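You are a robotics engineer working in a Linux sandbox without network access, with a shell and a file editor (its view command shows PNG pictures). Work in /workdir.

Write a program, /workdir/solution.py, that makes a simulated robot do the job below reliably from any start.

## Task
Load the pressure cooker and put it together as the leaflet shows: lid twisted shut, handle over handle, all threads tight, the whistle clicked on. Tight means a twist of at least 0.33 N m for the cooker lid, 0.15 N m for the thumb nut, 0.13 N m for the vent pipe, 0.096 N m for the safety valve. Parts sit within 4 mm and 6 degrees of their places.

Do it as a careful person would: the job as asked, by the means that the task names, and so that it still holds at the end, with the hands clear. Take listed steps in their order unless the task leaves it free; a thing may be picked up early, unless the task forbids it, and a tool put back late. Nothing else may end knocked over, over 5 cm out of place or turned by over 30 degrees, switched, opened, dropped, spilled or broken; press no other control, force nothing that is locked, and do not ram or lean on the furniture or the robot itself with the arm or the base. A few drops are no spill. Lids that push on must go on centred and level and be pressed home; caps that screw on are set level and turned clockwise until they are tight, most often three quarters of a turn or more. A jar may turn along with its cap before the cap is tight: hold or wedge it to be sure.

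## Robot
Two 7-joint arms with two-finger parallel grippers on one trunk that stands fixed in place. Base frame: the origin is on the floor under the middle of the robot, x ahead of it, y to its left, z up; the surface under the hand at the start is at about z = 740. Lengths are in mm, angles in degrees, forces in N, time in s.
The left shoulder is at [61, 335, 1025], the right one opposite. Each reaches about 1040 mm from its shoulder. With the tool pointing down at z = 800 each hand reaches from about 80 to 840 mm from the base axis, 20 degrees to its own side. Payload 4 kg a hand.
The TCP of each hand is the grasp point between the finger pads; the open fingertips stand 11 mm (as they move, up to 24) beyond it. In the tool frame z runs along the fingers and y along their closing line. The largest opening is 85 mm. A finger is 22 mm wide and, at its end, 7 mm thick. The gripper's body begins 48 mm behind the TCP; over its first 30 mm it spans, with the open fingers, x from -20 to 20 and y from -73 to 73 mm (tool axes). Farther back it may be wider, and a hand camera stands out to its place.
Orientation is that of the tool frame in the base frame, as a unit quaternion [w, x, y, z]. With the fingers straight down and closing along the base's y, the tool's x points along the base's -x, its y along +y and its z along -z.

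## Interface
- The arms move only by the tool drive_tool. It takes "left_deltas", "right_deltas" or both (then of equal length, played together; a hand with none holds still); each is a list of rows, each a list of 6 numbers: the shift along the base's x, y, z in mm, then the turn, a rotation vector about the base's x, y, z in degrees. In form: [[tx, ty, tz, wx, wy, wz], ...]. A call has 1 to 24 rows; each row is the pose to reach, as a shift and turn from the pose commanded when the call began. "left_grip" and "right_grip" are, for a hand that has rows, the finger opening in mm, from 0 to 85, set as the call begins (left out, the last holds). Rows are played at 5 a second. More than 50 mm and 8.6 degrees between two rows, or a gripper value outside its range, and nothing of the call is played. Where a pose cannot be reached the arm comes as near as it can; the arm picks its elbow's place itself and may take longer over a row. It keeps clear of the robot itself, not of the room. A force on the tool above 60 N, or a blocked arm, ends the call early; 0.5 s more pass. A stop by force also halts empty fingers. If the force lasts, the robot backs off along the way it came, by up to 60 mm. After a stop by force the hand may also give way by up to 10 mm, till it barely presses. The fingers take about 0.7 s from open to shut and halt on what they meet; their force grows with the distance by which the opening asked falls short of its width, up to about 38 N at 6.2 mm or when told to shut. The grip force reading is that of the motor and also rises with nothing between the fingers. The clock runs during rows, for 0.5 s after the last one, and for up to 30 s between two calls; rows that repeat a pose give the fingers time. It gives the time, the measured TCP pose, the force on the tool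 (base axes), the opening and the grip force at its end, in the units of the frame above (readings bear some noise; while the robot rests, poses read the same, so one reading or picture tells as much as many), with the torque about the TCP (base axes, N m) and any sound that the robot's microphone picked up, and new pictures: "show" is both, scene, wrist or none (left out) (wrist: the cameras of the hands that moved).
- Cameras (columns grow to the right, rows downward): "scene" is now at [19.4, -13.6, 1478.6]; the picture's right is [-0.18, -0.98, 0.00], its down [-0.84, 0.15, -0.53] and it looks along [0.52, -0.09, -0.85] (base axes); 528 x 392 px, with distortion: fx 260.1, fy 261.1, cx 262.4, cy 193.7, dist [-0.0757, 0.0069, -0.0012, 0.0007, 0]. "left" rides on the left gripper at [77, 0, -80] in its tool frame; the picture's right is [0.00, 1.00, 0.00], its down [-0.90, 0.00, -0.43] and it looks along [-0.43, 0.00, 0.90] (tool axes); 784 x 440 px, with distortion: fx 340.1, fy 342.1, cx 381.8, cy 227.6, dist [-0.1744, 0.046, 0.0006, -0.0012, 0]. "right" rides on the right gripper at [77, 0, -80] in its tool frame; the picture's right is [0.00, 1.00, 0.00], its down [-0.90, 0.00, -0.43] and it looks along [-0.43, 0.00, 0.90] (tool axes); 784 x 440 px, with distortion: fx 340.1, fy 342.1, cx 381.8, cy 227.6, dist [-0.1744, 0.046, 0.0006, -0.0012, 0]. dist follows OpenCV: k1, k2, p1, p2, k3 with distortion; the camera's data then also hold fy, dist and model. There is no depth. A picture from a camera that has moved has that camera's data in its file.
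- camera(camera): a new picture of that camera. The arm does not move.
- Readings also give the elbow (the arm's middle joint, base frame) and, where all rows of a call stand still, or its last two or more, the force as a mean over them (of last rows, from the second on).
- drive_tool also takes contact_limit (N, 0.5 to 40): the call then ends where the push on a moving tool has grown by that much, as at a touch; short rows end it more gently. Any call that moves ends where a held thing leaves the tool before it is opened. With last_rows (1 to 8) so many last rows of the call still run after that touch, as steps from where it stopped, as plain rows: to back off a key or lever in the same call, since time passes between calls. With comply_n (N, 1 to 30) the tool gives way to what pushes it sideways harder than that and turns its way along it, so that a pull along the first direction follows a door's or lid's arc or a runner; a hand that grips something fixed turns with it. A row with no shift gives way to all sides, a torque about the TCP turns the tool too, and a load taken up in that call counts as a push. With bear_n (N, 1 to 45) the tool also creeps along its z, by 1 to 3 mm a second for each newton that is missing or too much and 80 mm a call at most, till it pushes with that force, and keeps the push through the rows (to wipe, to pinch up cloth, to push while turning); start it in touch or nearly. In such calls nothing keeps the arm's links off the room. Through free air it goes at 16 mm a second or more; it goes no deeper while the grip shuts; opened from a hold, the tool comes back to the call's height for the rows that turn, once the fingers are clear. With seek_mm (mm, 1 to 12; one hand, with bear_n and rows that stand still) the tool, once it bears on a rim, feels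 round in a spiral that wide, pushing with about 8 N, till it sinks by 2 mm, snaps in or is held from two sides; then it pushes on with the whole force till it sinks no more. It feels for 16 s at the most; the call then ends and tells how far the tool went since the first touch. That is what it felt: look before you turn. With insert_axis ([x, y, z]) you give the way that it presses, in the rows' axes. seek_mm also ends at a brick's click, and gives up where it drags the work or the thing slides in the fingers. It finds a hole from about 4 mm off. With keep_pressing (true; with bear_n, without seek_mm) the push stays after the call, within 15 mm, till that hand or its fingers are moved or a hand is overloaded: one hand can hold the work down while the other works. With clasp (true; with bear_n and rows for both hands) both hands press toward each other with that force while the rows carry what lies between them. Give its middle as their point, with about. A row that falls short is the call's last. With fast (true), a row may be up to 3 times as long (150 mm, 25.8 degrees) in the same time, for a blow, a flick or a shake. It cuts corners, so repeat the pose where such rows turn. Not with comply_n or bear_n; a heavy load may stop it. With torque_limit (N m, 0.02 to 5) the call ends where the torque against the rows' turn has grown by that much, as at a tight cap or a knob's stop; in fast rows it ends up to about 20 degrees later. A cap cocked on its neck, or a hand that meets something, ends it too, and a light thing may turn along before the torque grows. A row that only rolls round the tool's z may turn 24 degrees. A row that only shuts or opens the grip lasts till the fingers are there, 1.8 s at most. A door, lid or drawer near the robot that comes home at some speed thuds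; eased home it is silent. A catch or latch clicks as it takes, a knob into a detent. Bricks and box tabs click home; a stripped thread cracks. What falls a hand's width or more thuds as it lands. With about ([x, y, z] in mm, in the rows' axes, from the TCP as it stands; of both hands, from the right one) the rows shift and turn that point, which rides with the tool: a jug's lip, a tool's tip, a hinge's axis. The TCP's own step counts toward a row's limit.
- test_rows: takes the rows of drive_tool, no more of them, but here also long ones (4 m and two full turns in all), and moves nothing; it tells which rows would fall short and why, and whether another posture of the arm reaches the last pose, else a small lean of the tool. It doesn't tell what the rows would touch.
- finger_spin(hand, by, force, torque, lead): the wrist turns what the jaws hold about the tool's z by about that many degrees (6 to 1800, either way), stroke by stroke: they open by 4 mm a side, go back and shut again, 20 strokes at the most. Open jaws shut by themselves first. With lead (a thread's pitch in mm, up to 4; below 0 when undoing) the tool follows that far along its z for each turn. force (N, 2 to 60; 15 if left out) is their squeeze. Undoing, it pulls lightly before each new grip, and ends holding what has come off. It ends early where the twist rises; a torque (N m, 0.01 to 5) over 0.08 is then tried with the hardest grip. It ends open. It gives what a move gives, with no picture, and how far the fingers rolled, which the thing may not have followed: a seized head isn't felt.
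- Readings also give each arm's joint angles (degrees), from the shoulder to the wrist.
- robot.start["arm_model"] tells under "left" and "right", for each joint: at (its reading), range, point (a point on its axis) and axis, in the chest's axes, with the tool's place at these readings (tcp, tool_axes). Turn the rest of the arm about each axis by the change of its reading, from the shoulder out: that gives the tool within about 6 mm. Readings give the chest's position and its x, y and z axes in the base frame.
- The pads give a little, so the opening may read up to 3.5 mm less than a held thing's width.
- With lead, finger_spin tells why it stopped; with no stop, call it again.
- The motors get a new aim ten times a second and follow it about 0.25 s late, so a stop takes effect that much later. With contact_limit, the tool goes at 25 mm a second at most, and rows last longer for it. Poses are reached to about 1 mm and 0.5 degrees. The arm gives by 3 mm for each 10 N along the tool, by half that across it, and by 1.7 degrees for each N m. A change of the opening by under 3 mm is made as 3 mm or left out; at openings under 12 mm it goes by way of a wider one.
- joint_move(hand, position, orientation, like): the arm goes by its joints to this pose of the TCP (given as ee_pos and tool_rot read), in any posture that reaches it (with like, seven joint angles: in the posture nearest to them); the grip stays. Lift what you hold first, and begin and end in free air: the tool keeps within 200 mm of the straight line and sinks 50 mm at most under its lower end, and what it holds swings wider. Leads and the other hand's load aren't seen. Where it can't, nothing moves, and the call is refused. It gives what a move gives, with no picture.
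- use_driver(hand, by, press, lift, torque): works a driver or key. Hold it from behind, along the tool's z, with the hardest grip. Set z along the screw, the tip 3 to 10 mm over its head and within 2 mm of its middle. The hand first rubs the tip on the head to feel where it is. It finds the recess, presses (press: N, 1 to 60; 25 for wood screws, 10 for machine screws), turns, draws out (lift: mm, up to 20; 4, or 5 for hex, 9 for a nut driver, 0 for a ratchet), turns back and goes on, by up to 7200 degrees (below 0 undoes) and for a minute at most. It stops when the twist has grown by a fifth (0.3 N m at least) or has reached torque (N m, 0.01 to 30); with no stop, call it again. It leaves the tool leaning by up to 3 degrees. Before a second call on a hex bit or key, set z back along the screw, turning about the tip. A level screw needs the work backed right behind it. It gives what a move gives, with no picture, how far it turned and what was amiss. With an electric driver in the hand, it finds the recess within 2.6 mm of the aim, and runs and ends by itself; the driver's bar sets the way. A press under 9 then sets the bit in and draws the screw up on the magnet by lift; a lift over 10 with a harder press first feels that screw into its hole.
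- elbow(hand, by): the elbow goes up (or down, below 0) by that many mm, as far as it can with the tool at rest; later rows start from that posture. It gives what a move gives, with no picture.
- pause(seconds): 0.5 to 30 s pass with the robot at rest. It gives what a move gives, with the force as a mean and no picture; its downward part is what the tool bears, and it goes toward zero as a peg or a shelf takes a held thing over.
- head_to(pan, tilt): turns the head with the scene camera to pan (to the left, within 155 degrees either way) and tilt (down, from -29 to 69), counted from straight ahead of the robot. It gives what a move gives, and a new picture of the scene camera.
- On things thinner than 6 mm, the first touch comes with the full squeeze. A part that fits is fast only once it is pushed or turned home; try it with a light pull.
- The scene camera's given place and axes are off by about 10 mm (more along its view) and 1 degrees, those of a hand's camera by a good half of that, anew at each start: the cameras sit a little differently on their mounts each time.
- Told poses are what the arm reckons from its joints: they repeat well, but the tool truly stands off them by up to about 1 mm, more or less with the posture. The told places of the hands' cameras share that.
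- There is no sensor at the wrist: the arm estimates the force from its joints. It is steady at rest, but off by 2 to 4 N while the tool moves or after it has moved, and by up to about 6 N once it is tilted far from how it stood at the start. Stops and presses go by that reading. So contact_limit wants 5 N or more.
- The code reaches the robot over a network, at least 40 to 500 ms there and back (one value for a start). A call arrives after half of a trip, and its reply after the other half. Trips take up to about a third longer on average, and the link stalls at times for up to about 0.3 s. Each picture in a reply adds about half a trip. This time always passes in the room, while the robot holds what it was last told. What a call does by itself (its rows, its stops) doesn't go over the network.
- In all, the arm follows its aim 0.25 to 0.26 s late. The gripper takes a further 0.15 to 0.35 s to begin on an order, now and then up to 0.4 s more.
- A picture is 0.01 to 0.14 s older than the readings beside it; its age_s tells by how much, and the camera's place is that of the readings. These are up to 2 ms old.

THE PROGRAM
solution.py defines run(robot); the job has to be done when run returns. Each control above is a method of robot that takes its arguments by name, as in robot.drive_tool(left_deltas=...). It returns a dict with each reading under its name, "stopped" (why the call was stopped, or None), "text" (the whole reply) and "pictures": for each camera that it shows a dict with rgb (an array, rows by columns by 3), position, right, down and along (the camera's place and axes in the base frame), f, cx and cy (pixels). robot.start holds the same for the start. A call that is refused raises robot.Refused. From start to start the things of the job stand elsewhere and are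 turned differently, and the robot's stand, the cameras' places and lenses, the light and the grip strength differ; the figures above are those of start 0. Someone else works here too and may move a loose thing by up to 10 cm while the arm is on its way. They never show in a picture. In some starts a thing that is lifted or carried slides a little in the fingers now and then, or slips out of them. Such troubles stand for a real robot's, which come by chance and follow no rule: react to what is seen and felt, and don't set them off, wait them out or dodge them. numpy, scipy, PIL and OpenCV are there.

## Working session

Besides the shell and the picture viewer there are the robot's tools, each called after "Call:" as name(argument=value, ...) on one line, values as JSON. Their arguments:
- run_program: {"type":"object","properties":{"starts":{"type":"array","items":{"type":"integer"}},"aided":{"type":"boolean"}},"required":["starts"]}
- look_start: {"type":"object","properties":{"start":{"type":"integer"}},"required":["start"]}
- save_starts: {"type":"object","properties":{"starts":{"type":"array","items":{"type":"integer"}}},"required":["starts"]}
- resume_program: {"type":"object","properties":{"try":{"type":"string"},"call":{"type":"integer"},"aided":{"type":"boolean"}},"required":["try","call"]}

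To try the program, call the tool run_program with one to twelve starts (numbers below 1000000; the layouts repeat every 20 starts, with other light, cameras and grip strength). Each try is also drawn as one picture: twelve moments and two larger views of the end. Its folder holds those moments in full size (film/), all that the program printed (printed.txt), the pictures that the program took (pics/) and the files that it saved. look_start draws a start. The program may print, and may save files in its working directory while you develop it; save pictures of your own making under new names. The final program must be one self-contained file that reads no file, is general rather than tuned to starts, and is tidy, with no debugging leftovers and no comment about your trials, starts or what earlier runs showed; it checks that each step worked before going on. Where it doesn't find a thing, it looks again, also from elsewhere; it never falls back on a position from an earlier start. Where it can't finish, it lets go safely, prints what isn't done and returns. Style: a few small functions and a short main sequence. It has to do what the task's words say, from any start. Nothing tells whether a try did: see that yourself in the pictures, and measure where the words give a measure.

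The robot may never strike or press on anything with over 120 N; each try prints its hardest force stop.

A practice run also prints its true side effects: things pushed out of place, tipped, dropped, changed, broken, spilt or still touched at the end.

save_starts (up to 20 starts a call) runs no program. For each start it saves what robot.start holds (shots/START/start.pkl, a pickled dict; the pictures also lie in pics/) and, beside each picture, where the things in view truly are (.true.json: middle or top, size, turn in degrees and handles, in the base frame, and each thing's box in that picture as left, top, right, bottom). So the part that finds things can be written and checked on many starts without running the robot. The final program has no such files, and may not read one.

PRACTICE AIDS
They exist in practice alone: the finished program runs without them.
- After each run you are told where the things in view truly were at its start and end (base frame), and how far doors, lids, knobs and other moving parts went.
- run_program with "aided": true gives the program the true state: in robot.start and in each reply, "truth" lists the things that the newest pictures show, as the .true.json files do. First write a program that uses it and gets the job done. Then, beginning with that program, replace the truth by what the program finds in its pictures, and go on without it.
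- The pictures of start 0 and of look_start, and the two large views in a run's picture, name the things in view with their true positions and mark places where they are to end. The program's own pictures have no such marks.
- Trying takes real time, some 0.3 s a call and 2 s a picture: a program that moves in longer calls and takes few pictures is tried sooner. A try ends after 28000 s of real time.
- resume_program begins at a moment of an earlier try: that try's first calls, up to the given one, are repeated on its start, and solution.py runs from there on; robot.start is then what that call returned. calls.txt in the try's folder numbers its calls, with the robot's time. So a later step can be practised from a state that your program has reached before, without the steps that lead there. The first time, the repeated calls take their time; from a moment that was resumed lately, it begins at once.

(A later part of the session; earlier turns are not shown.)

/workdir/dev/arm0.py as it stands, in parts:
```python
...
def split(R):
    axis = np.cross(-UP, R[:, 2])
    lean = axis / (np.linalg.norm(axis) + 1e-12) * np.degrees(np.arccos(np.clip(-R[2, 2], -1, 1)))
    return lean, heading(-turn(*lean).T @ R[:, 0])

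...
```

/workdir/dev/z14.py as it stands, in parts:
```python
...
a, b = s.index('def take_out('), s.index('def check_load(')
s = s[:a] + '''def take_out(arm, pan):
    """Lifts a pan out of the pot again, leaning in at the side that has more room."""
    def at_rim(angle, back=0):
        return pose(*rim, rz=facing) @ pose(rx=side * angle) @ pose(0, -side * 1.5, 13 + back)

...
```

Call:
run_program(starts=[9003,9104,9207,9308,9410,9511,9612,9713,9815,9916,10017,10119])

```text
start 9003: the program ran to its end; ended at 1668 s after 550 calls; force stops 0; side effects: none; picture: runs/075_start9003/film.png
truly, at the start (base frame, mm): pressure cooker middle [610.0, -54.0, 805.0], turned -90.0 degrees; ring trivet middle [500.0, -310.0, 752.0], turned -92.0 degrees; dal pan middle [659.0, -342.0, 765.0], turned -92.0 degrees; rice pan middle [502.0, -468.0, 765.0], turned -92.0 degrees; pan cover middle [491.0, 147.0, 757.0], turned -89.0 degrees; gasket middle [659.0, -342.0, 755.0], turned -92.0 degrees; lid handle middle [644.0, 110.0, 758.0], turned -89.0 degrees; fibre washer middle [457.0, 350.0, 753.0], turned -89.0 degrees; fibre washer middle [457.0, 298.0, 753.0], turned -89.0 degrees; cooker lid middle [643.0, 263.0, 770.0], turned -179.0 degrees; thumb nut middle [510.0, 347.0, 750.0], turned -89.0 degrees; thumb nut middle [510.0, 295.0, 750.0], turned -89.0 degrees; vent pipe middle [706.0, -501.0, 760.0], turned -92.0 degrees; safety valve middle [438.0, 226.0, 752.0], turned 94.0 degrees; whistle weight middle [631.0, -499.0, 761.0], turned -92.0 degrees; cooker lid tray middle [583.0, 230.0, 746.0], turned -89.0 degrees
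truly, at the end (base frame, mm): pressure cooker middle [571.0, -28.0, 805.0], turned -103.0 degrees; lid handle middle [632.0, -40.0, 894.0], turned -103.0 degrees; fibre washer middle [519.0, -16.0, 897.0], turned 77.0 degrees; fibre washer middle [493.0, 27.0, 887.0], turned -102.0 degrees; cooker lid middle [537.0, -19.0, 883.0], turned -103.0 degrees; thumb nut middle [621.0, -38.0, 907.0], turned 93.0 degrees; thumb nut middle [572.0, -27.0, 907.0], turned 150.0 degrees; vent pipe middle [519.0, -16.0, 915.0], turned -15.0 degrees; safety valve middle [494.0, 27.0, 898.0], turned -66.0 degrees; whistle weight middle [519.0, -16.0, 931.0], turned 39.0 degrees; cooker pans tray middle [594.0, -393.0, 746.0], turned -92.0 degrees; cooker lid tray middle [583.0, 230.0, 746.0], turned -89.0 degrees
the whistle slipped from the fingers

start 9104: the program ran to its end; ended at 1431 s after 497 calls; force stops 0; side effects: none; picture: runs/075_start9104/film.png
truly, at the start (base frame, mm): pressure cooker middle [499.0, 81.0, 805.0], turned -102.0 degrees; ring trivet middle [386.0, -177.0, 752.0], turned -91.0 degrees; dal pan middle [546.0, -207.0, 765.0], turned -91.0 degrees; rice pan middle [390.0, -335.0, 765.0], turned -91.0 degrees; pan cover middle [393.0, 291.0, 757.0], turned -90.0 degrees; gasket middle [546.0, -207.0, 755.0], turned -91.0 degrees; lid handle middle [546.0, 253.0, 758.0], turned -90.0 degrees; fibre washer middle [361.0, 494.0, 753.0], turned -90.0 degrees; fibre washer middle [361.0, 442.0, 753.0], turned -90.0 degrees; cooker lid middle [546.0, 405.0, 770.0], turned -180.0 degrees; thumb nut middle [414.0, 491.0, 750.0], turned -90.0 degrees; thumb nut middle [414.0, 439.0, 750.0], turned -90.0 degrees; vent pipe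 middle [595.0, -365.0, 760.0], turned -91.0 degrees; safety valve middle [341.0, 380.0, 752.0], turned 144.0 degrees; whistle weight middle [520.0, -364.0, 761.0], turned -91.0 degrees; cooker pans tray middle [481.0, -259.0, 746.0], turned -91.0 degrees
truly, at the end (base frame, mm): pressure cooker middle [504.0, 75.0, 805.0], turned -114.0 degrees; lid handle middle [562.0, 51.0, 894.0], turned -113.0 degrees; fibre washer middle [454.0, 97.0, 897.0], turned 67.0 degrees; fibre washer middle [437.0, 142.0, 887.0], turned 67.0 degrees; cooker lid middle [471.0, 90.0, 883.0], turned -113.0 degrees; thumb nut middle [551.0, 56.0, 907.0], turned 78.0 degrees; thumb nut middle [504.0, 76.0, 907.0], turned 125.0 degrees; vent pipe middle [455.0, 97.0, 915.0], turned -24.0 degrees; safety valve middle [437.0, 143.0, 898.0], turned -17.0 degrees; whistle weight middle [455.0, 97.0, 931.0], turned -24.0 degrees; cooker lid tray middle [486.0, 373.0, 746.0], turned -90.0 degrees; cooker pans tray middle [481.0, -259.0, 746.0], turned -91.0 degrees

start 9207: the program ran to its end; ended at 1467 s after 506 calls; force stops 0; side effects: none; picture: runs/075_start9207/film.png
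truly, at the start (base frame, mm): pressure cooker middle [563.0, -78.0, 805.0], turned -94.0 degrees; ring trivet middle [435.0, -312.0, 752.0], turned -87.0 degrees; dal pan middle [596.0, -332.0, 765.0], turned -87.0 degrees; rice pan middle [448.0, -470.0, 765.0], turned -87.0 degrees; pan cover middle [439.0, 130.0, 757.0], turned -95.0 degrees; gasket middle [596.0, -332.0, 755.0], turned -87.0 degrees; lid handle middle [705.0, 59.0, 756.0], turned 83.0 degrees; fibre washer middle [426.0, 335.0, 753.0], turned -95.0 degrees; fibre washer middle [421.0, 283.0, 753.0], turned -95.0 degrees; cooker lid middle [602.0, 230.0, 770.0], turned 175.0 degrees; thumb nut middle [478.0, 327.0, 750.0], turned -95.0 degrees; thumb nut middle [473.0, 275.0, 750.0], turned -95.0 degrees; vent pipe middle [654.0, -488.0, 760.0], turned -87.0 degrees; safety valve middle [469.0, 229.0, 752.0], turned -118.0 degrees; whistle weight middle [579.0, -491.0, 761.0], turned -87.0 degrees; cooker pans tray middle [534.0, -388.0, 746.0], turned -87.0 degrees
truly, at the end (base frame, mm): pressure cooker middle [543.0, -65.0, 805.0], turned -107.0 degrees; lid handle middle [602.0, -82.0, 894.0], turned -106.0 degrees; fibre washer middle [492.0, -48.0, 897.0], turned 74.0 degrees; fibre washer middle [468.0, -5.0, 887.0], turned -107.0 degrees; cooker lid middle [509.0, -54.0, 883.0], turned -106.0 degrees; thumb nut middle [592.0, -78.0, 907.0], turned -139.0 degrees; thumb nut middle [544.0, -64.0, 907.0], turned 167.0 degrees; vent pipe middle [492.0, -49.0, 915.0], turned -17.0 degrees; safety valve middle [469.0, -5.0, 898.0], turned 170.0 degrees; whistle weight middle [492.0, -49.0, 931.0], turned 4.0 degrees; cooker pans tray middle [534.0, -388.0, 746.0], turned -87.0 degrees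; cooker lid tray middle [539.0, 203.0, 746.0], turned -95.0 degrees

start 9308: the program ran to its end; ended at 1368 s after 469 calls; force stops 0; side effects: none; picture: runs/075_start9308/film.png
truly, at the start (base frame, mm): pressure cooker middle [583.0, 6.0, 805.0], turned -105.0 degrees; ring trivet middle [437.0, -223.0, 752.0], turned -91.0 degrees; dal pan middle [596.0, -254.0, 765.0], turned -91.0 degrees; rice pan middle [440.0, -381.0, 765.0], turned -91.0 degrees; pan cover middle [434.0, 239.0, 757.0], turned -90.0 degrees; gasket middle [596.0, -254.0, 755.0], turned -91.0 degrees; lid handle middle [587.0, 200.0, 758.0], turned -90.0 degrees; fibre washer middle [403.0, 442.0, 753.0], turned -90.0 degrees; fibre washer middle [403.0, 390.0, 753.0], turned -90.0 degrees; cooker lid middle [588.0, 352.0, 770.0], turned 180.0 degrees; thumb nut middle [456.0, 438.0, 750.0], turned -90.0 degrees; thumb nut middle [456.0, 386.0, 750.0], turned -90.0 degrees; vent pipe middle [644.0, -413.0, 760.0], turned -91.0 degrees; safety valve middle [454.0, 324.0, 752.0], turned 178.0 degrees; whistle weight middle [569.0, -411.0, 761.0], turned -91.0 degrees; cooker pans tray middle [531.0, -305.0, 746.0], turned -91.0 degrees
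truly, at the end (base frame, mm): pressure cooker middle [588.0, 0.0, 805.0], turned -117.0 degrees; lid handle middle [644.0, -27.0, 894.0], turned -116.0 degrees; fibre washer middle [541.0, 24.0, 897.0], turned 64.0 degrees; fibre washer middle [526.0, 71.0, 887.0], turned 64.0 degrees; cooker lid middle [557.0, 16.0, 883.0], turned -116.0 degrees; thumb nut middle [634.0, -21.0, 907.0], turned 77.0 degrees; thumb nut middle [589.0, 1.0, 907.0], turned 135.0 degrees; vent pipe middle [541.0, 24.0, 915.0], turned -30.0 degrees; safety valve middle [526.0, 72.0, 898.0], turned 100.0 degrees; whistle weight middle [541.0, 24.0, 931.0], turned -4.0 degrees; cooker lid tray middle [527.0, 320.0, 746.0], turned -90.0 degrees; cooker pans tray middle [531.0, -305.0, 746.0], turned -91.0 degrees

start 9410: the program ran to its end; ended at 1415 s after 498 calls; force stops 0; side effects: none; picture: runs/075_start9410/film.png
truly, at the start (base frame, mm): pressure cooker middle [632.0, 143.0, 805.0], turned -86.0 degrees; ring trivet middle [502.0, -108.0, 752.0], turned -95.0 degrees; dal pan middle [659.0, -149.0, 765.0], turned -95.0 degrees; rice pan middle [493.0, -265.0, 765.0], turned -95.0 degrees; pan cover middle [501.0, 344.0, 757.0], turned -94.0 degrees; gasket middle [659.0, -149.0, 755.0], turned -95.0 degrees; lid handle middle [651.0, 297.0, 758.0], turned -94.0 degrees; fibre washer middle [482.0, 549.0, 753.0], turned -94.0 degrees; fibre washer middle [478.0, 497.0, 753.0], turned -94.0 degrees; cooker lid middle [661.0, 448.0, 770.0], turned 176.0 degrees; thumb nut middle [534.0, 542.0, 750.0], turned -94.0 degrees; thumb nut middle [531.0, 491.0, 750.0], turned -94.0 degrees; vent pipe middle [695.0, -311.0, 760.0], turned -95.0 degrees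; safety valve middle [538.0, 426.0, 752.0], turned -44.0 degrees; whistle weight middle [620.0, -304.0, 761.0], turned -95.0 degrees; cooker pans tray middle [590.0, -196.0, 746.0], turned -95.0 degrees
truly, at the end (base frame, mm): pressure cooker middle [614.0, 115.0, 805.0], turned -99.0 degrees; lid handle middle [675.0, 107.0, 894.0], turned -99.0 degrees; fibre washer middle [561.0, 124.0, 897.0], turned 81.0 degrees; fibre washer middle [532.0, 164.0, 887.0], turned 81.0 degrees; cooker lid middle [579.0, 121.0, 883.0], turned -99.0 degrees; thumb nut middle [664.0, 108.0, 907.0], turned 96.0 degrees; thumb nut middle [614.0, 116.0, 907.0], turned 141.0 degrees; vent pipe middle [561.0, 124.0, 915.0], turned -11.0 degrees; safety valve middle [533.0, 164.0, 898.0], turned -123.0 degrees; whistle weight middle [561.0, 124.0, 931.0], turned -15.0 degrees; cooker lid tray middle [599.0, 420.0, 746.0], turned -94.0 degrees; cooker pans tray middle [590.0, -196.0, 746.0], turned -95.0 degrees

start 9511: the program ran to its end; ended at 1604 s after 623 calls; force stops 0; side effects: none; picture: runs/075_start9511/film.png
truly, at the start (base frame, mm): pressure cooker middle [588.0, -120.0, 805.0], turned -93.0 degrees; ring trivet middle [448.0, -359.0, 752.0], turned -87.0 degrees; dal pan middle [609.0, -378.0, 765.0], turned -87.0 degrees; rice pan middle [461.0, -516.0, 765.0], turned -87.0 degrees; pan cover middle [453.0, 165.0, 757.0], turned -88.0 degrees; gasket middle [609.0, -378.0, 755.0], turned -87.0 degrees; lid handle middle [671.0, 104.0, 758.0], turned -92.0 degrees; fibre washer middle [416.0, 367.0, 753.0], turned -88.0 degrees; fibre washer middle [417.0, 315.0, 753.0], turned -88.0 degrees; cooker lid middle [603.0, 284.0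, 770.0], turned -178.0 degrees; thumb nut middle [469.0, 366.0, 750.0], turned -88.0 degrees; thumb nut middle [470.0, 314.0, 750.0], turned -88.0 degrees; vent pipe middle [667.0, -534.0, 760.0], turned -87.0 degrees; safety valve middle [466.0, 255.0, 752.0], turned 135.0 degrees; whistle weight middle [592.0, -537.0, 761.0], turned -87.0 degrees; cooker lid tray middle [544.0, 250.0, 746.0], turned -88.0 degrees
truly, at the end (base frame, mm): pressure cooker middle [533.0, -77.0, 805.0], turned -106.0 degrees; lid handle middle [593.0, -92.0, 894.0], turned -104.0 degrees; fibre washer middle [458.0, -19.0, 887.0], turned 75.0 degrees; fibre washer middle [481.0, -62.0, 897.0], turned -104.0 degrees; cooker lid middle [498.0, -67.0, 883.0], turned -105.0 degrees; thumb nut middle [581.0, -89.0, 907.0], turned 87.0 degrees; thumb nut middle [533.0, -76.0, 907.0], turned 161.0 degrees; vent pipe middle [481.0, -62.0, 915.0], turned -16.0 degrees; safety valve middle [458.0, -19.0, 898.0], turned 50.0 degrees; whistle weight middle [481.0, -62.0, 931.0], turned 6.0 degrees; cooker pans tray middle [547.0, -434.0, 746.0], turned -87.0 degrees; cooker lid tray middle [544.0, 250.0, 746.0], turned -88.0 degrees
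the trivet slipped from the fingers
the safety valve does not go onto its stud

start 9612: the program ran to its end; ended at 1634 s after 502 calls; force stops 0; side effects: none; picture: runs/075_start9612/film.png
truly, at the start (base frame, mm): pressure cooker middle [663.0, 21.0, 805.0], turned -72.0 degrees; ring trivet middle [539.0, -206.0, 752.0], turned -89.0 degrees; dal pan middle [699.0, -229.0, 765.0], turned -89.0 degrees; rice pan middle [548.0, -363.0, 765.0], turned -89.0 degrees; pan cover middle [551.0, 266.0, 757.0], turned -92.0 degrees; gasket middle [699.0, -229.0, 755.0], turned -89.0 degrees; lid handle middle [726.0, 219.0, 758.0], turned -83.0 degrees; fibre washer middle [526.0, 469.0, 753.0], turned -92.0 degrees; fibre washer middle [524.0, 417.0, 753.0], turned -92.0 degrees; cooker lid middle [708.0, 375.0, 770.0], turned 178.0 degrees; thumb nut middle [579.0, 465.0, 750.0], turned -92.0 degrees; thumb nut middle [577.0, 413.0, 750.0], turned -92.0 degrees; vent pipe middle [753.0, -386.0, 760.0], turned -89.0 degrees; safety valve middle [587.0, 351.0, 752.0], turned 22.0 degrees; whistle weight middle [679.0, -388.0, 761.0], turned -89.0 degrees; cooker pans tray middle [636.0, -284.0, 746.0], turned -89.0 degrees
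truly, at the end (base frame, mm): pressure cooker middle [620.0, 40.0, 805.0], turned -85.0 degrees; lid handle middle [682.0, 46.0, 894.0], turned -85.0 degrees; fibre washer middle [566.0, 35.0, 897.0], turned 95.0 degrees; fibre washer middle [529.0, 68.0, 887.0], turned 95.0 degrees; cooker lid middle [584.0, 37.0, 883.0], turned -85.0 degrees; thumb nut middle [670.0, 44.0, 907.0], turned 110.0 degrees; thumb nut middle [620.0, 40.0, 907.0], turned 151.0 degrees; vent pipe middle [566.0, 35.0, 915.0], turned 2.0 degrees; safety valve middle [529.0, 68.0, 898.0], turned -49.0 degrees; whistle weight middle [566.0, 35.0, 931.0], turned 7.0 degrees; cooker lid tray middle [647.0, 345.0, 746.0], turned -92.0 degrees; cooker pans tray middle [636.0, -284.0, 746.0], turned -89.0 degrees

start 9713: the program ran to its end; ended at 1631 s after 545 calls; force stops 0; side effects: none; picture: runs/075_start9713/film.png
truly, at the start (base frame, mm): pressure cooker middle [523.0, 11.0, 805.0], turned -100.0 degrees; ring trivet middle [437.0, -203.0, 752.0], turned -86.0 degrees; dal pan middle [598.0, -220.0, 765.0], turned -86.0 degrees; rice pan middle [453.0, -361.0, 765.0], turned -86.0 degrees; pan cover middle [440.0, 298.0, 757.0], turned -88.0 degrees; gasket middle [598.0, -220.0, 755.0], turned -86.0 degrees; lid handle middle [594.0, 265.0, 758.0], turned -88.0 degrees; fibre washer middle [402.0, 500.0, 753.0], turned -88.0 degrees; fibre washer middle [404.0, 448.0, 753.0], turned -88.0 degrees; cooker lid middle [590.0, 417.0, 770.0], turned -178.0 degrees; thumb nut middle [455.0, 499.0, 750.0], turned -88.0 degrees; thumb nut middle [457.0, 447.0, 750.0], turned -88.0 degrees; vent pipe middle [660.0, -374.0, 760.0], turned -86.0 degrees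; safety valve middle [431.0, 387.0, 752.0], turned -71.0 degrees; whistle weight middle [585.0, -379.0, 761.0], turned -86.0 degrees; cooker lid tray middle [530.0, 383.0, 746.0], turned -88.0 degrees
truly, at the end (base frame, mm): pressure cooker middle [528.0, 4.0, 805.0], turned -112.0 degrees; lid handle middle [587.0, -17.0, 894.0], turned -111.0 degrees; fibre washer middle [459.0, 70.0, 887.0], turned 68.0 degrees; fibre washer middle [478.0, 24.0, 897.0], turned 69.0 degrees; cooker lid middle [495.0, 18.0, 883.0], turned -111.0 degrees; thumb nut middle [575.0, -13.0, 907.0], turned 84.0 degrees; thumb nut middle [529.0, 5.0, 907.0], turned 124.0 degrees; vent pipe middle [478.0, 24.0, 915.0], turned -22.0 degrees; safety valve middle [460.0, 70.0, 898.0], turned 164.0 degrees; whistle weight middle [478.0, 24.0, 931.0], turned -18.0 degrees; cooker lid tray middle [530.0, 383.0, 746.0], turned -88.0 degrees; cooker pans tray middle [538.0, -277.0, 746.0], turned -86.0 degrees
the rice pan was not gripped
the rice pan is not where it was
the rice pan is not where it was
the rice pan is not where it was
the rice pan is not where it was

start 9815: the program ran to its end; ended at 1438 s after 487 calls; force stops 0; side effects: none; picture: runs/075_start9815/film.png
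truly, at the start (base frame, mm): pressure cooker middle [593.0, 34.0, 805.0], turned -80.0 degrees; ring trivet middle [437.0, -222.0, 752.0], turned -85.0 degrees; dal pan middle [599.0, -234.0, 765.0], turned -85.0 degrees; rice pan middle [458.0, -379.0, 765.0], turned -85.0 degrees; pan cover middle [437.0, 245.0, 757.0], turned -92.0 degrees; gasket middle [599.0, -234.0, 755.0], turned -85.0 degrees; lid handle middle [589.0, 201.0, 758.0], turned -92.0 degrees; fibre washer middle [412.0, 449.0, 753.0], turned -92.0 degrees; fibre washer middle [411.0, 397.0, 753.0], turned -92.0 degrees; cooker lid middle [594.0, 353.0, 770.0], turned 178.0 degrees; thumb nut middle [465.0, 444.0, 750.0], turned -92.0 degrees; thumb nut middle [464.0, 392.0, 750.0], turned -92.0 degrees; vent pipe middle [665.0, -387.0, 760.0], turned -85.0 degrees; safety valve middle [464.0, 341.0, 752.0], turned 36.0 degrees; whistle weight middle [590.0, -394.0, 761.0], turned -85.0 degrees; cooker pans tray middle [540.0, -293.0, 746.0], turned -85.0 degrees
truly, at the end (base frame, mm): pressure cooker middle [600.0, 30.0, 805.0], turned -92.0 degrees; lid handle middle [662.0, 28.0, 894.0], turned -92.0 degrees; fibre washer middle [513.0, 69.0, 887.0], turned 88.0 degrees; fibre washer middle [545.0, 32.0, 897.0], turned 88.0 degrees; cooker lid middle [564.0, 31.0, 883.0], turned -92.0 degrees; thumb nut middle [650.0, 28.0, 907.0], turned 143.0 degrees; thumb nut middle [600.0, 30.0, 907.0], turned 145.0 degrees; vent pipe middle [546.0, 32.0, 915.0], turned -7.0 degrees; safety valve middle [513.0, 69.0, 898.0], turned -56.0 degrees; whistle weight middle [546.0, 32.0, 931.0], turned 21.0 degrees; cooker lid tray middle [533.0, 323.0, 746.0], turned -92.0 degrees; cooker pans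 tray middle [540.0, -293.0, 746.0], turned -85.0 degrees
the thumb nut is not where it was

start 9916: the program ran to its end; ended at 1422 s after 488 calls; force stops 0; side effects: none; picture: runs/075_start9916/film.png
truly, at the start (base frame, mm): pressure cooker middle [556.0, 4.0, 805.0], turned -104.0 degrees; ring trivet middle [452.0, -214.0, 752.0], turned -90.0 degrees; dal pan middle [612.0, -242.0, 765.0], turned -90.0 degrees; rice pan middle [458.0, -372.0, 765.0], turned -90.0 degrees; pan cover middle [467.0, 245.0, 757.0], turned -84.0 degrees; gasket middle [612.0, -242.0, 755.0], turned -90.0 degrees; lid handle middle [703.0, 221.0, 758.0], turned 105.0 degrees; fibre washer middle [413.0, 443.0, 753.0], turned -84.0 degrees; fibre washer middle [419.0, 391.0, 753.0], turned -84.0 degrees; cooker lid middle [607.0, 375.0, 770.0], turned -174.0 degrees; thumb nut middle [466.0, 446.0, 750.0], turned -84.0 degrees; thumb nut middle [472.0, 394.0, 750.0], turned -84.0 degrees; vent pipe middle [663.0, -400.0, 760.0], turned -90.0 degrees; safety valve middle [440.0, 339.0, 752.0], turned -84.0 degrees; whistle weight middle [588.0, -400.0, 761.0], turned -90.0 degrees; cooker pans tray middle [548.0, -295.0, 746.0], turned -90.0 degrees
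truly, at the end (base frame, mm): pressure cooker middle [560.0, -1.0, 805.0], turned -116.0 degrees; lid handle middle [616.0, -27.0, 894.0], turned -116.0 degrees; fibre washer middle [512.0, 23.0, 897.0], turned 64.0 degrees; fibre washer middle [496.0, 69.0, 887.0], turned 65.0 degrees; cooker lid middle [528.0, 15.0, 883.0], turned -115.0 degrees; thumb nut middle [606.0, -22.0, 907.0], turned 75.0 degrees; thumb nut middle [561.0, -1.0, 907.0], turned 130.0 degrees; vent pipe middle [512.0, 23.0, 915.0], turned -27.0 degrees; safety valve middle [496.0, 70.0, 898.0], turned 160.0 degrees; whistle weight middle [512.0, 23.0, 931.0], turned -26.0 degrees; cooker lid tray middle [551.0, 336.0, 746.0], turned -84.0 degrees; cooker pans tray middle [548.0, -294.0, 746.0], turned -90.0 degrees

start 10017: the program ran to its end; ended at 1461 s after 478 calls; force stops 0; side effects: none; picture: runs/075_start10017/film.png
truly, at the start (base frame, mm): pressure cooker middle [510.0, -5.0, 805.0], turned -97.0 degrees; ring trivet middle [386.0, -216.0, 752.0], turned -91.0 degrees; dal pan middle [546.0, -245.0, 765.0], turned -91.0 degrees; rice pan middle [390.0, -374.0, 765.0], turned -91.0 degrees; pan cover middle [398.0, 222.0, 757.0], turned -88.0 degrees; gasket middle [546.0, -245.0, 755.0], turned -91.0 degrees; lid handle middle [553.0, 190.0, 758.0], turned -88.0 degrees; fibre washer middle [358.0, 423.0, 753.0], turned -88.0 degrees; fibre washer middle [360.0, 371.0, 753.0], turned -88.0 degrees; cooker lid middle [546.0, 342.0, 770.0], turned -178.0 degrees; thumb nut middle [411.0, 422.0, 750.0], turned -88.0 degrees; thumb nut middle [413.0, 370.0, 750.0], turned -88.0 degrees; vent pipe middle [595.0, -404.0, 760.0], turned -91.0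 degrees; safety valve middle [406.0, 329.0, 752.0], turned 41.0 degrees; whistle weight middle [520.0, -403.0, 761.0], turned -91.0 degrees; cooker pans tray middle [481.0, -297.0, 746.0], turned -91.0 degrees
truly, at the end (base frame, mm): pressure cooker middle [518.0, -8.0, 805.0], turned -108.0 degrees; lid handle middle [577.0, -29.0, 894.0], turned -109.0 degrees; fibre washer middle [466.0, 9.0, 897.0], turned 72.0 degrees; fibre washer middle [446.0, 54.0, 887.0], turned 71.0 degrees; cooker lid middle [483.0, 3.0, 883.0], turned -108.0 degrees; thumb nut middle [565.0, -24.0, 907.0], turned 86.0 degrees; thumb nut middle [518.0, -8.0, 907.0], turned 102.0 degrees; vent pipe middle [466.0, 8.0, 915.0], turned -21.0 degrees; safety valve middle [445.0, 53.0, 898.0], turned -73.0 degrees; whistle weight middle [466.0, 8.0, 931.0], turned -4.0 degrees; cooker lid tray middle [488.0, 307.0, 746.0], turned -88.0 degrees; cooker pans tray middle [481.0, -297.0, 746.0], turned -91.0 degrees

start 10119: the program ran to its end; ended at 1424 s after 479 calls; force stops 0; side effects: none; picture: runs/075_start10119/film.png
truly, at the start (base frame, mm): pressure cooker middle [485.0, -16.0, 805.0], turned -76.0 degrees; ring trivet middle [350.0, -265.0, 752.0], turned -82.0 degrees; dal pan middle [513.0, -268.0, 765.0], turned -82.0 degrees; rice pan middle [379.0, -420.0, 765.0], turned -82.0 degrees; pan cover middle [332.0, 239.0, 757.0], turned -90.0 degrees; gasket middle [513.0, -268.0, 755.0], turned -82.0 degrees; lid handle middle [545.0, 188.0, 758.0], turned 102.0 degrees; fibre washer middle [300.0, 442.0, 753.0], turned -90.0 degrees; fibre washer middle [300.0, 390.0, 753.0], turned -90.0 degrees; cooker lid middle [485.0, 353.0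, 770.0], turned 180.0 degrees; thumb nut middle [353.0, 439.0, 750.0], turned -90.0 degrees; thumb nut middle [353.0, 387.0, 750.0], turned -90.0 degrees; vent pipe middle [586.0, -417.0, 760.0], turned -82.0 degrees; safety valve middle [316.0, 326.0, 752.0], turned -90.0 degrees; whistle weight middle [512.0, -428.0, 761.0], turned -82.0 degrees; cooker pans tray middle [457.0, -330.0, 746.0], turned -82.0 degrees
truly, at the end (base frame, mm): pressure cooker middle [496.0, -20.0, 805.0], turned -89.0 degrees; lid handle middle [558.0, -16.0, 894.0], turned -88.0 degrees; fibre washer middle [407.0, 13.0, 887.0], turned 92.0 degrees; fibre washer middle [443.0, -21.0, 897.0], turned 92.0 degrees; cooker lid middle [460.0, -21.0, 883.0], turned -88.0 degrees; thumb nut middle [546.0, -17.0, 907.0], turned 105.0 degrees; thumb nut middle [496.0, -19.0, 907.0], turned 150.0 degrees; vent pipe middle [442.0, -21.0, 915.0], turned 0.0 degrees; safety valve middle [407.0, 13.0, 898.0], turned -172.0 degrees; whistle weight middle [442.0, -21.0, 931.0], turned 25.0 degrees; cooker lid tray middle [425.0, 321.0, 746.0], turned -90.0 degrees; cooker pans tray middle [457.0, -330.0, 746.0], turned -82.0 degrees
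```

```bash
cd /workdir; for d in runs/075_*; do echo -n "$d: "; awk '$4=="finger_spin"{printf "%.0f ",$2-p; s=1; n=0} $4!="finger_spin"{n++; if(s&&n==8){printf "| "; s=0}} {p=$2}' $d/calls.txt; echo; done; cat /tmp/mo.py /tmp/mo2.py; python3 /tmp/mo.py 075; python3 /tmp/mo2.py 075
```

```text
runs/075_start10017: 74 66 73 14 13 | 70 68 68 7 14 14 | 69 35 14 13 | 64 26 13 13 | 
runs/075_start10119: 68 66 63 14 13 | 75 73 51 13 13 | 66 25 13 13 | 66 23 13 13 | 
runs/075_start9003: 69 69 65 13 13 | 66 65 72 6 14 13 | 69 37 14 13 | 74 25 13 14 | 
runs/075_start9104: 64 69 66 6 13 13 | 64 64 68 5 13 13 | 59 52 14 13 | 61 38 12 13 | 
runs/075_start9207: 71 60 68 5 13 14 | 65 62 65 5 13 13 | 65 36 13 13 | 64 24 12 13 | 
runs/075_start9308: 70 67 73 14 13 | 68 72 52 5 13 12 | 59 36 13 13 | 73 26 13 13 | 
runs/075_start9410: 67 66 68 6 13 13 | 70 60 72 5 14 12 | 65 34 14 13 | 71 26 13 13 | 
runs/075_start9511: 74 68 70 6 13 13 | 72 65 68 5 13 12 | 68 36 13 13 | 68 24 13 13 | 
runs/075_start9612: 61 74 53 6 6 14 14 | 70 69 69 14 14 | 69 34 13 13 | 65 25 13 13 | 
runs/075_start9713: 60 60 65 6 6 14 13 | 63 62 67 7 14 13 | 67 36 14 13 | 71 26 13 13 | 
runs/075_start9815: 70 66 70 5 14 13 | 64 66 62 5 14 13 | 64 34 14 13 | 68 25 13 12 | 
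runs/075_start9916: 70 70 68 6 14 13 | 61 62 73 6 14 13 | 69 36 13 13 | 68 25 13 13 | 
import sys, glob, cv2, numpy as np
ims = []
for d in sorted(glob.glob('/workdir/runs/%s_start*' % sys.argv[1])):
    f = sorted(glob.glob(d + '/pics/*_right.png'))[-1]
    im = cv2.imread(f)[20:400, 150:620].copy()
    im = cv2.resize(im, (400, 324), interpolation=cv2.INTER_AREA)
    cv2.putText(im, d.split('start')[-1], (4, 18), 0, .6, (0, 255, 255), 2)
    ims.append(im)
while len(ims) % 4: ims.append(0 * ims[0])
cv2.imwrite('/tmp/mo.png', np.vstack([np.hstack(ims[i:i + 4]) for i in range(0, len(ims), 4)]))
import sys, glob, cv2, numpy as np, os
ims = []
for d in sorted(glob.glob('/workdir/runs/%s_start*' % sys.argv[1])):
    fs = sorted(glob.glob(d + '/pics/*_right.png'))
    n = np.array([int(os.path.basename(f).split('_')[0]) for f in fs])
    f = fs[np.diff(n).argmax()]
    im = cv2.imread(f)[20:400, 150:620].copy()
    im = cv2.resize(im, (400, 324), interpolation=cv2.INTER_AREA)
    cv2.putText(im, d.split('start')[-1], (4, 18), 0, .6, (0, 255, 255), 2)
    ims.append(im)
while len(ims) % 4: ims.append(0 * ims[0])
cv2.imwrite('/tmp/mo2.png', np.vstack([np.hstack(ims[i:i + 4]) for i in range(0, len(ims), 4)]))
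```

View /tmp/mo.png

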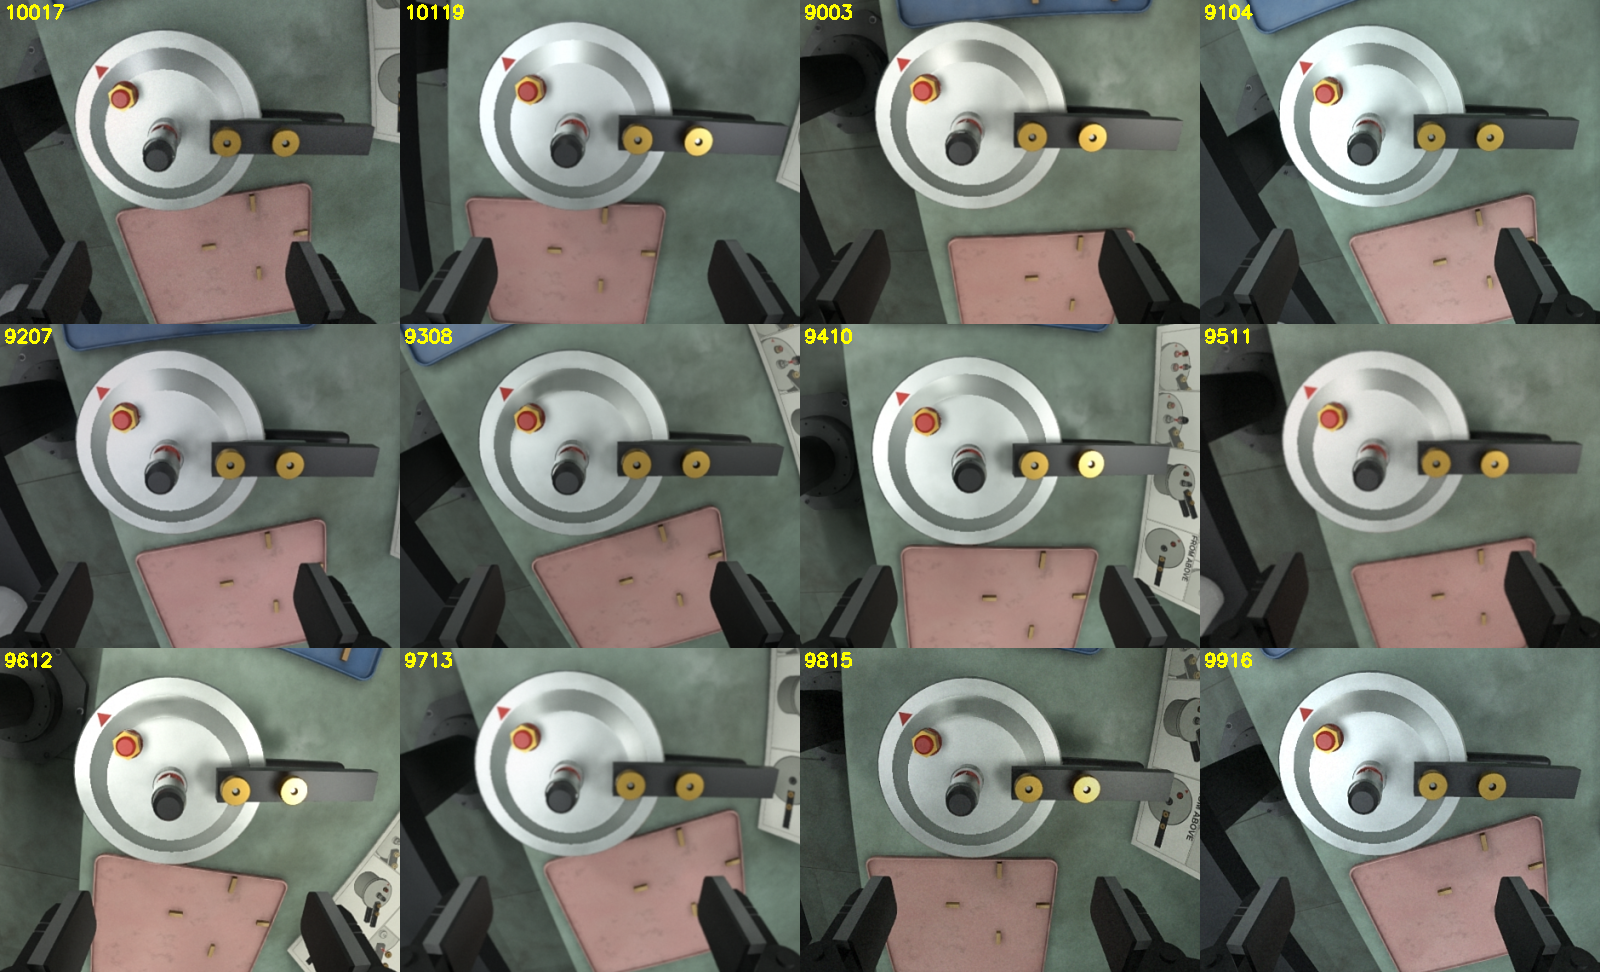

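View /tmp/mo2.png

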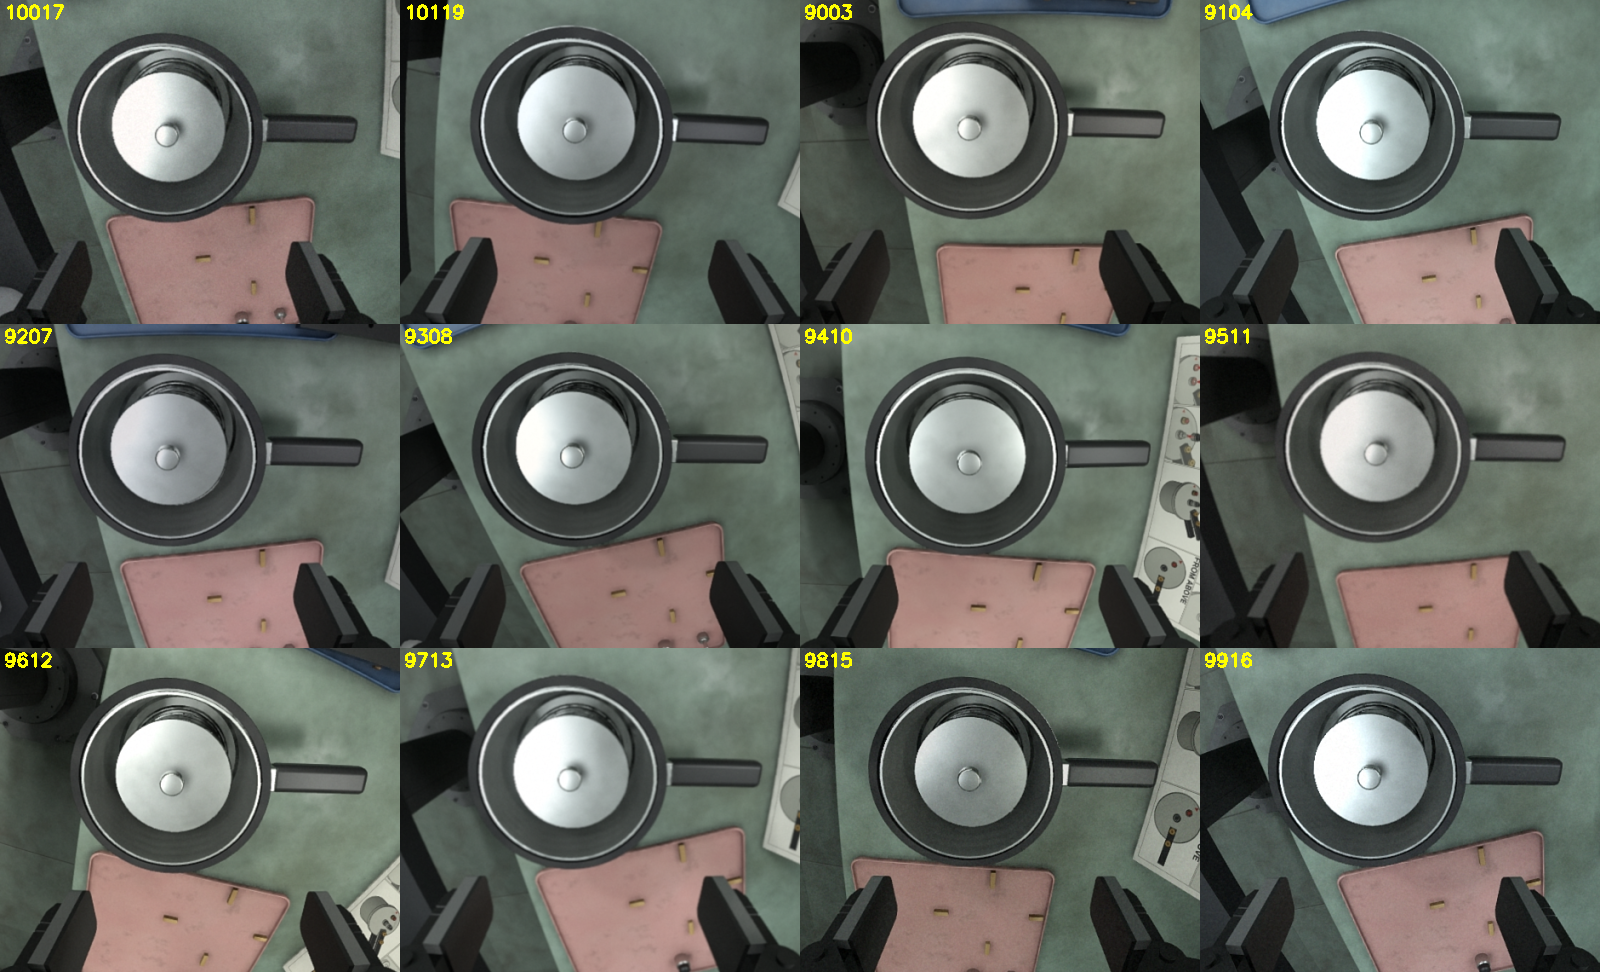

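```bash
cd /workdir; ls runs/075_start9713/pics/*.png | xargs -n1 basename | tr '\n' ' ' | cut -c1-1500; echo; python3 - <<'P'
import cv2,glob,numpy as np,os
fs=[f for f in sorted(glob.glob('/workdir/runs/075_start9713/pics/*_right.png')) if 85<=int(os.path.basename(f).split('_')[0])<=175]
print(len(fs))
ims=[]
for f in fs[:20]:
    im=cv2.resize(cv2.imread(f),(392,220),interpolation=cv2.INTER_AREA); cv2.putText(im,os.path.basename(f)[:3],(4,18),0,.6,(0,255,255),2); ims.append(im)
while len(ims)%4: ims.append(0*ims[0])
cv2.imwrite('/tmp/a.png',np.vstack([np.hstack(ims[i:i+4]) for i in range(0,len(ims),4)]))
P
```

```text
000_left.png 000_right.png 000_scene.png 005_scene.png 007_left.png 010_left.png 012_left.png 015_left.png 017_left.png 020_left.png 023_left.png 026_left.png 029_scene.png 031_right.png 034_right.png 036_right.png 039_right.png 041_right.png 044_right.png 047_right.png 049_right.png 053_right.png 055_right.png 066_right.png 068_right.png 083_right.png 085_right.png 087_right.png 097_right.png 099_right.png 117_right.png 119_right.png 121_right.png 135_right.png 137_right.png 140_right.png 142_right.png 147_right.png 150_right.png 152_right.png 159_right.png 161_right.png 163_right.png 169_right.png 171_right.png 174_right.png 179_right.png 181_right.png 184_right.png 192_right.png 195_right.png 208_right.png 212_left.png 214_left.png 223_left.png 225_left.png 234_left.png 237_right.png 239_right.png 248_right.png 250_right.png 259_right.png 262_left.png 264_left.png 266_left.png 276_left.png 285_left.png 287_left.png 296_left.png 298_left.png 300_left.png 302_left.png 311_left.png 313_left.png 321_left.png 323_left.png 326_left.png 332_left.png 334_left.png 365_left.png 367_left.png 376_left.png 378_left.png 409_left.png 411_left.png 421_left.png 423_left.png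 436_left.png 438_left.png 440_left.png 450_left.png 452_left.png 465_left.png 467_left.png 469_left.png 478_left.png 480_left.png 506_right.png 508_right.png 516_right.png 518_right.png 543_right.png 545_right.png 554_right.png 556_right.png 588_right.png 591_left.png 600_left.png 

20
```

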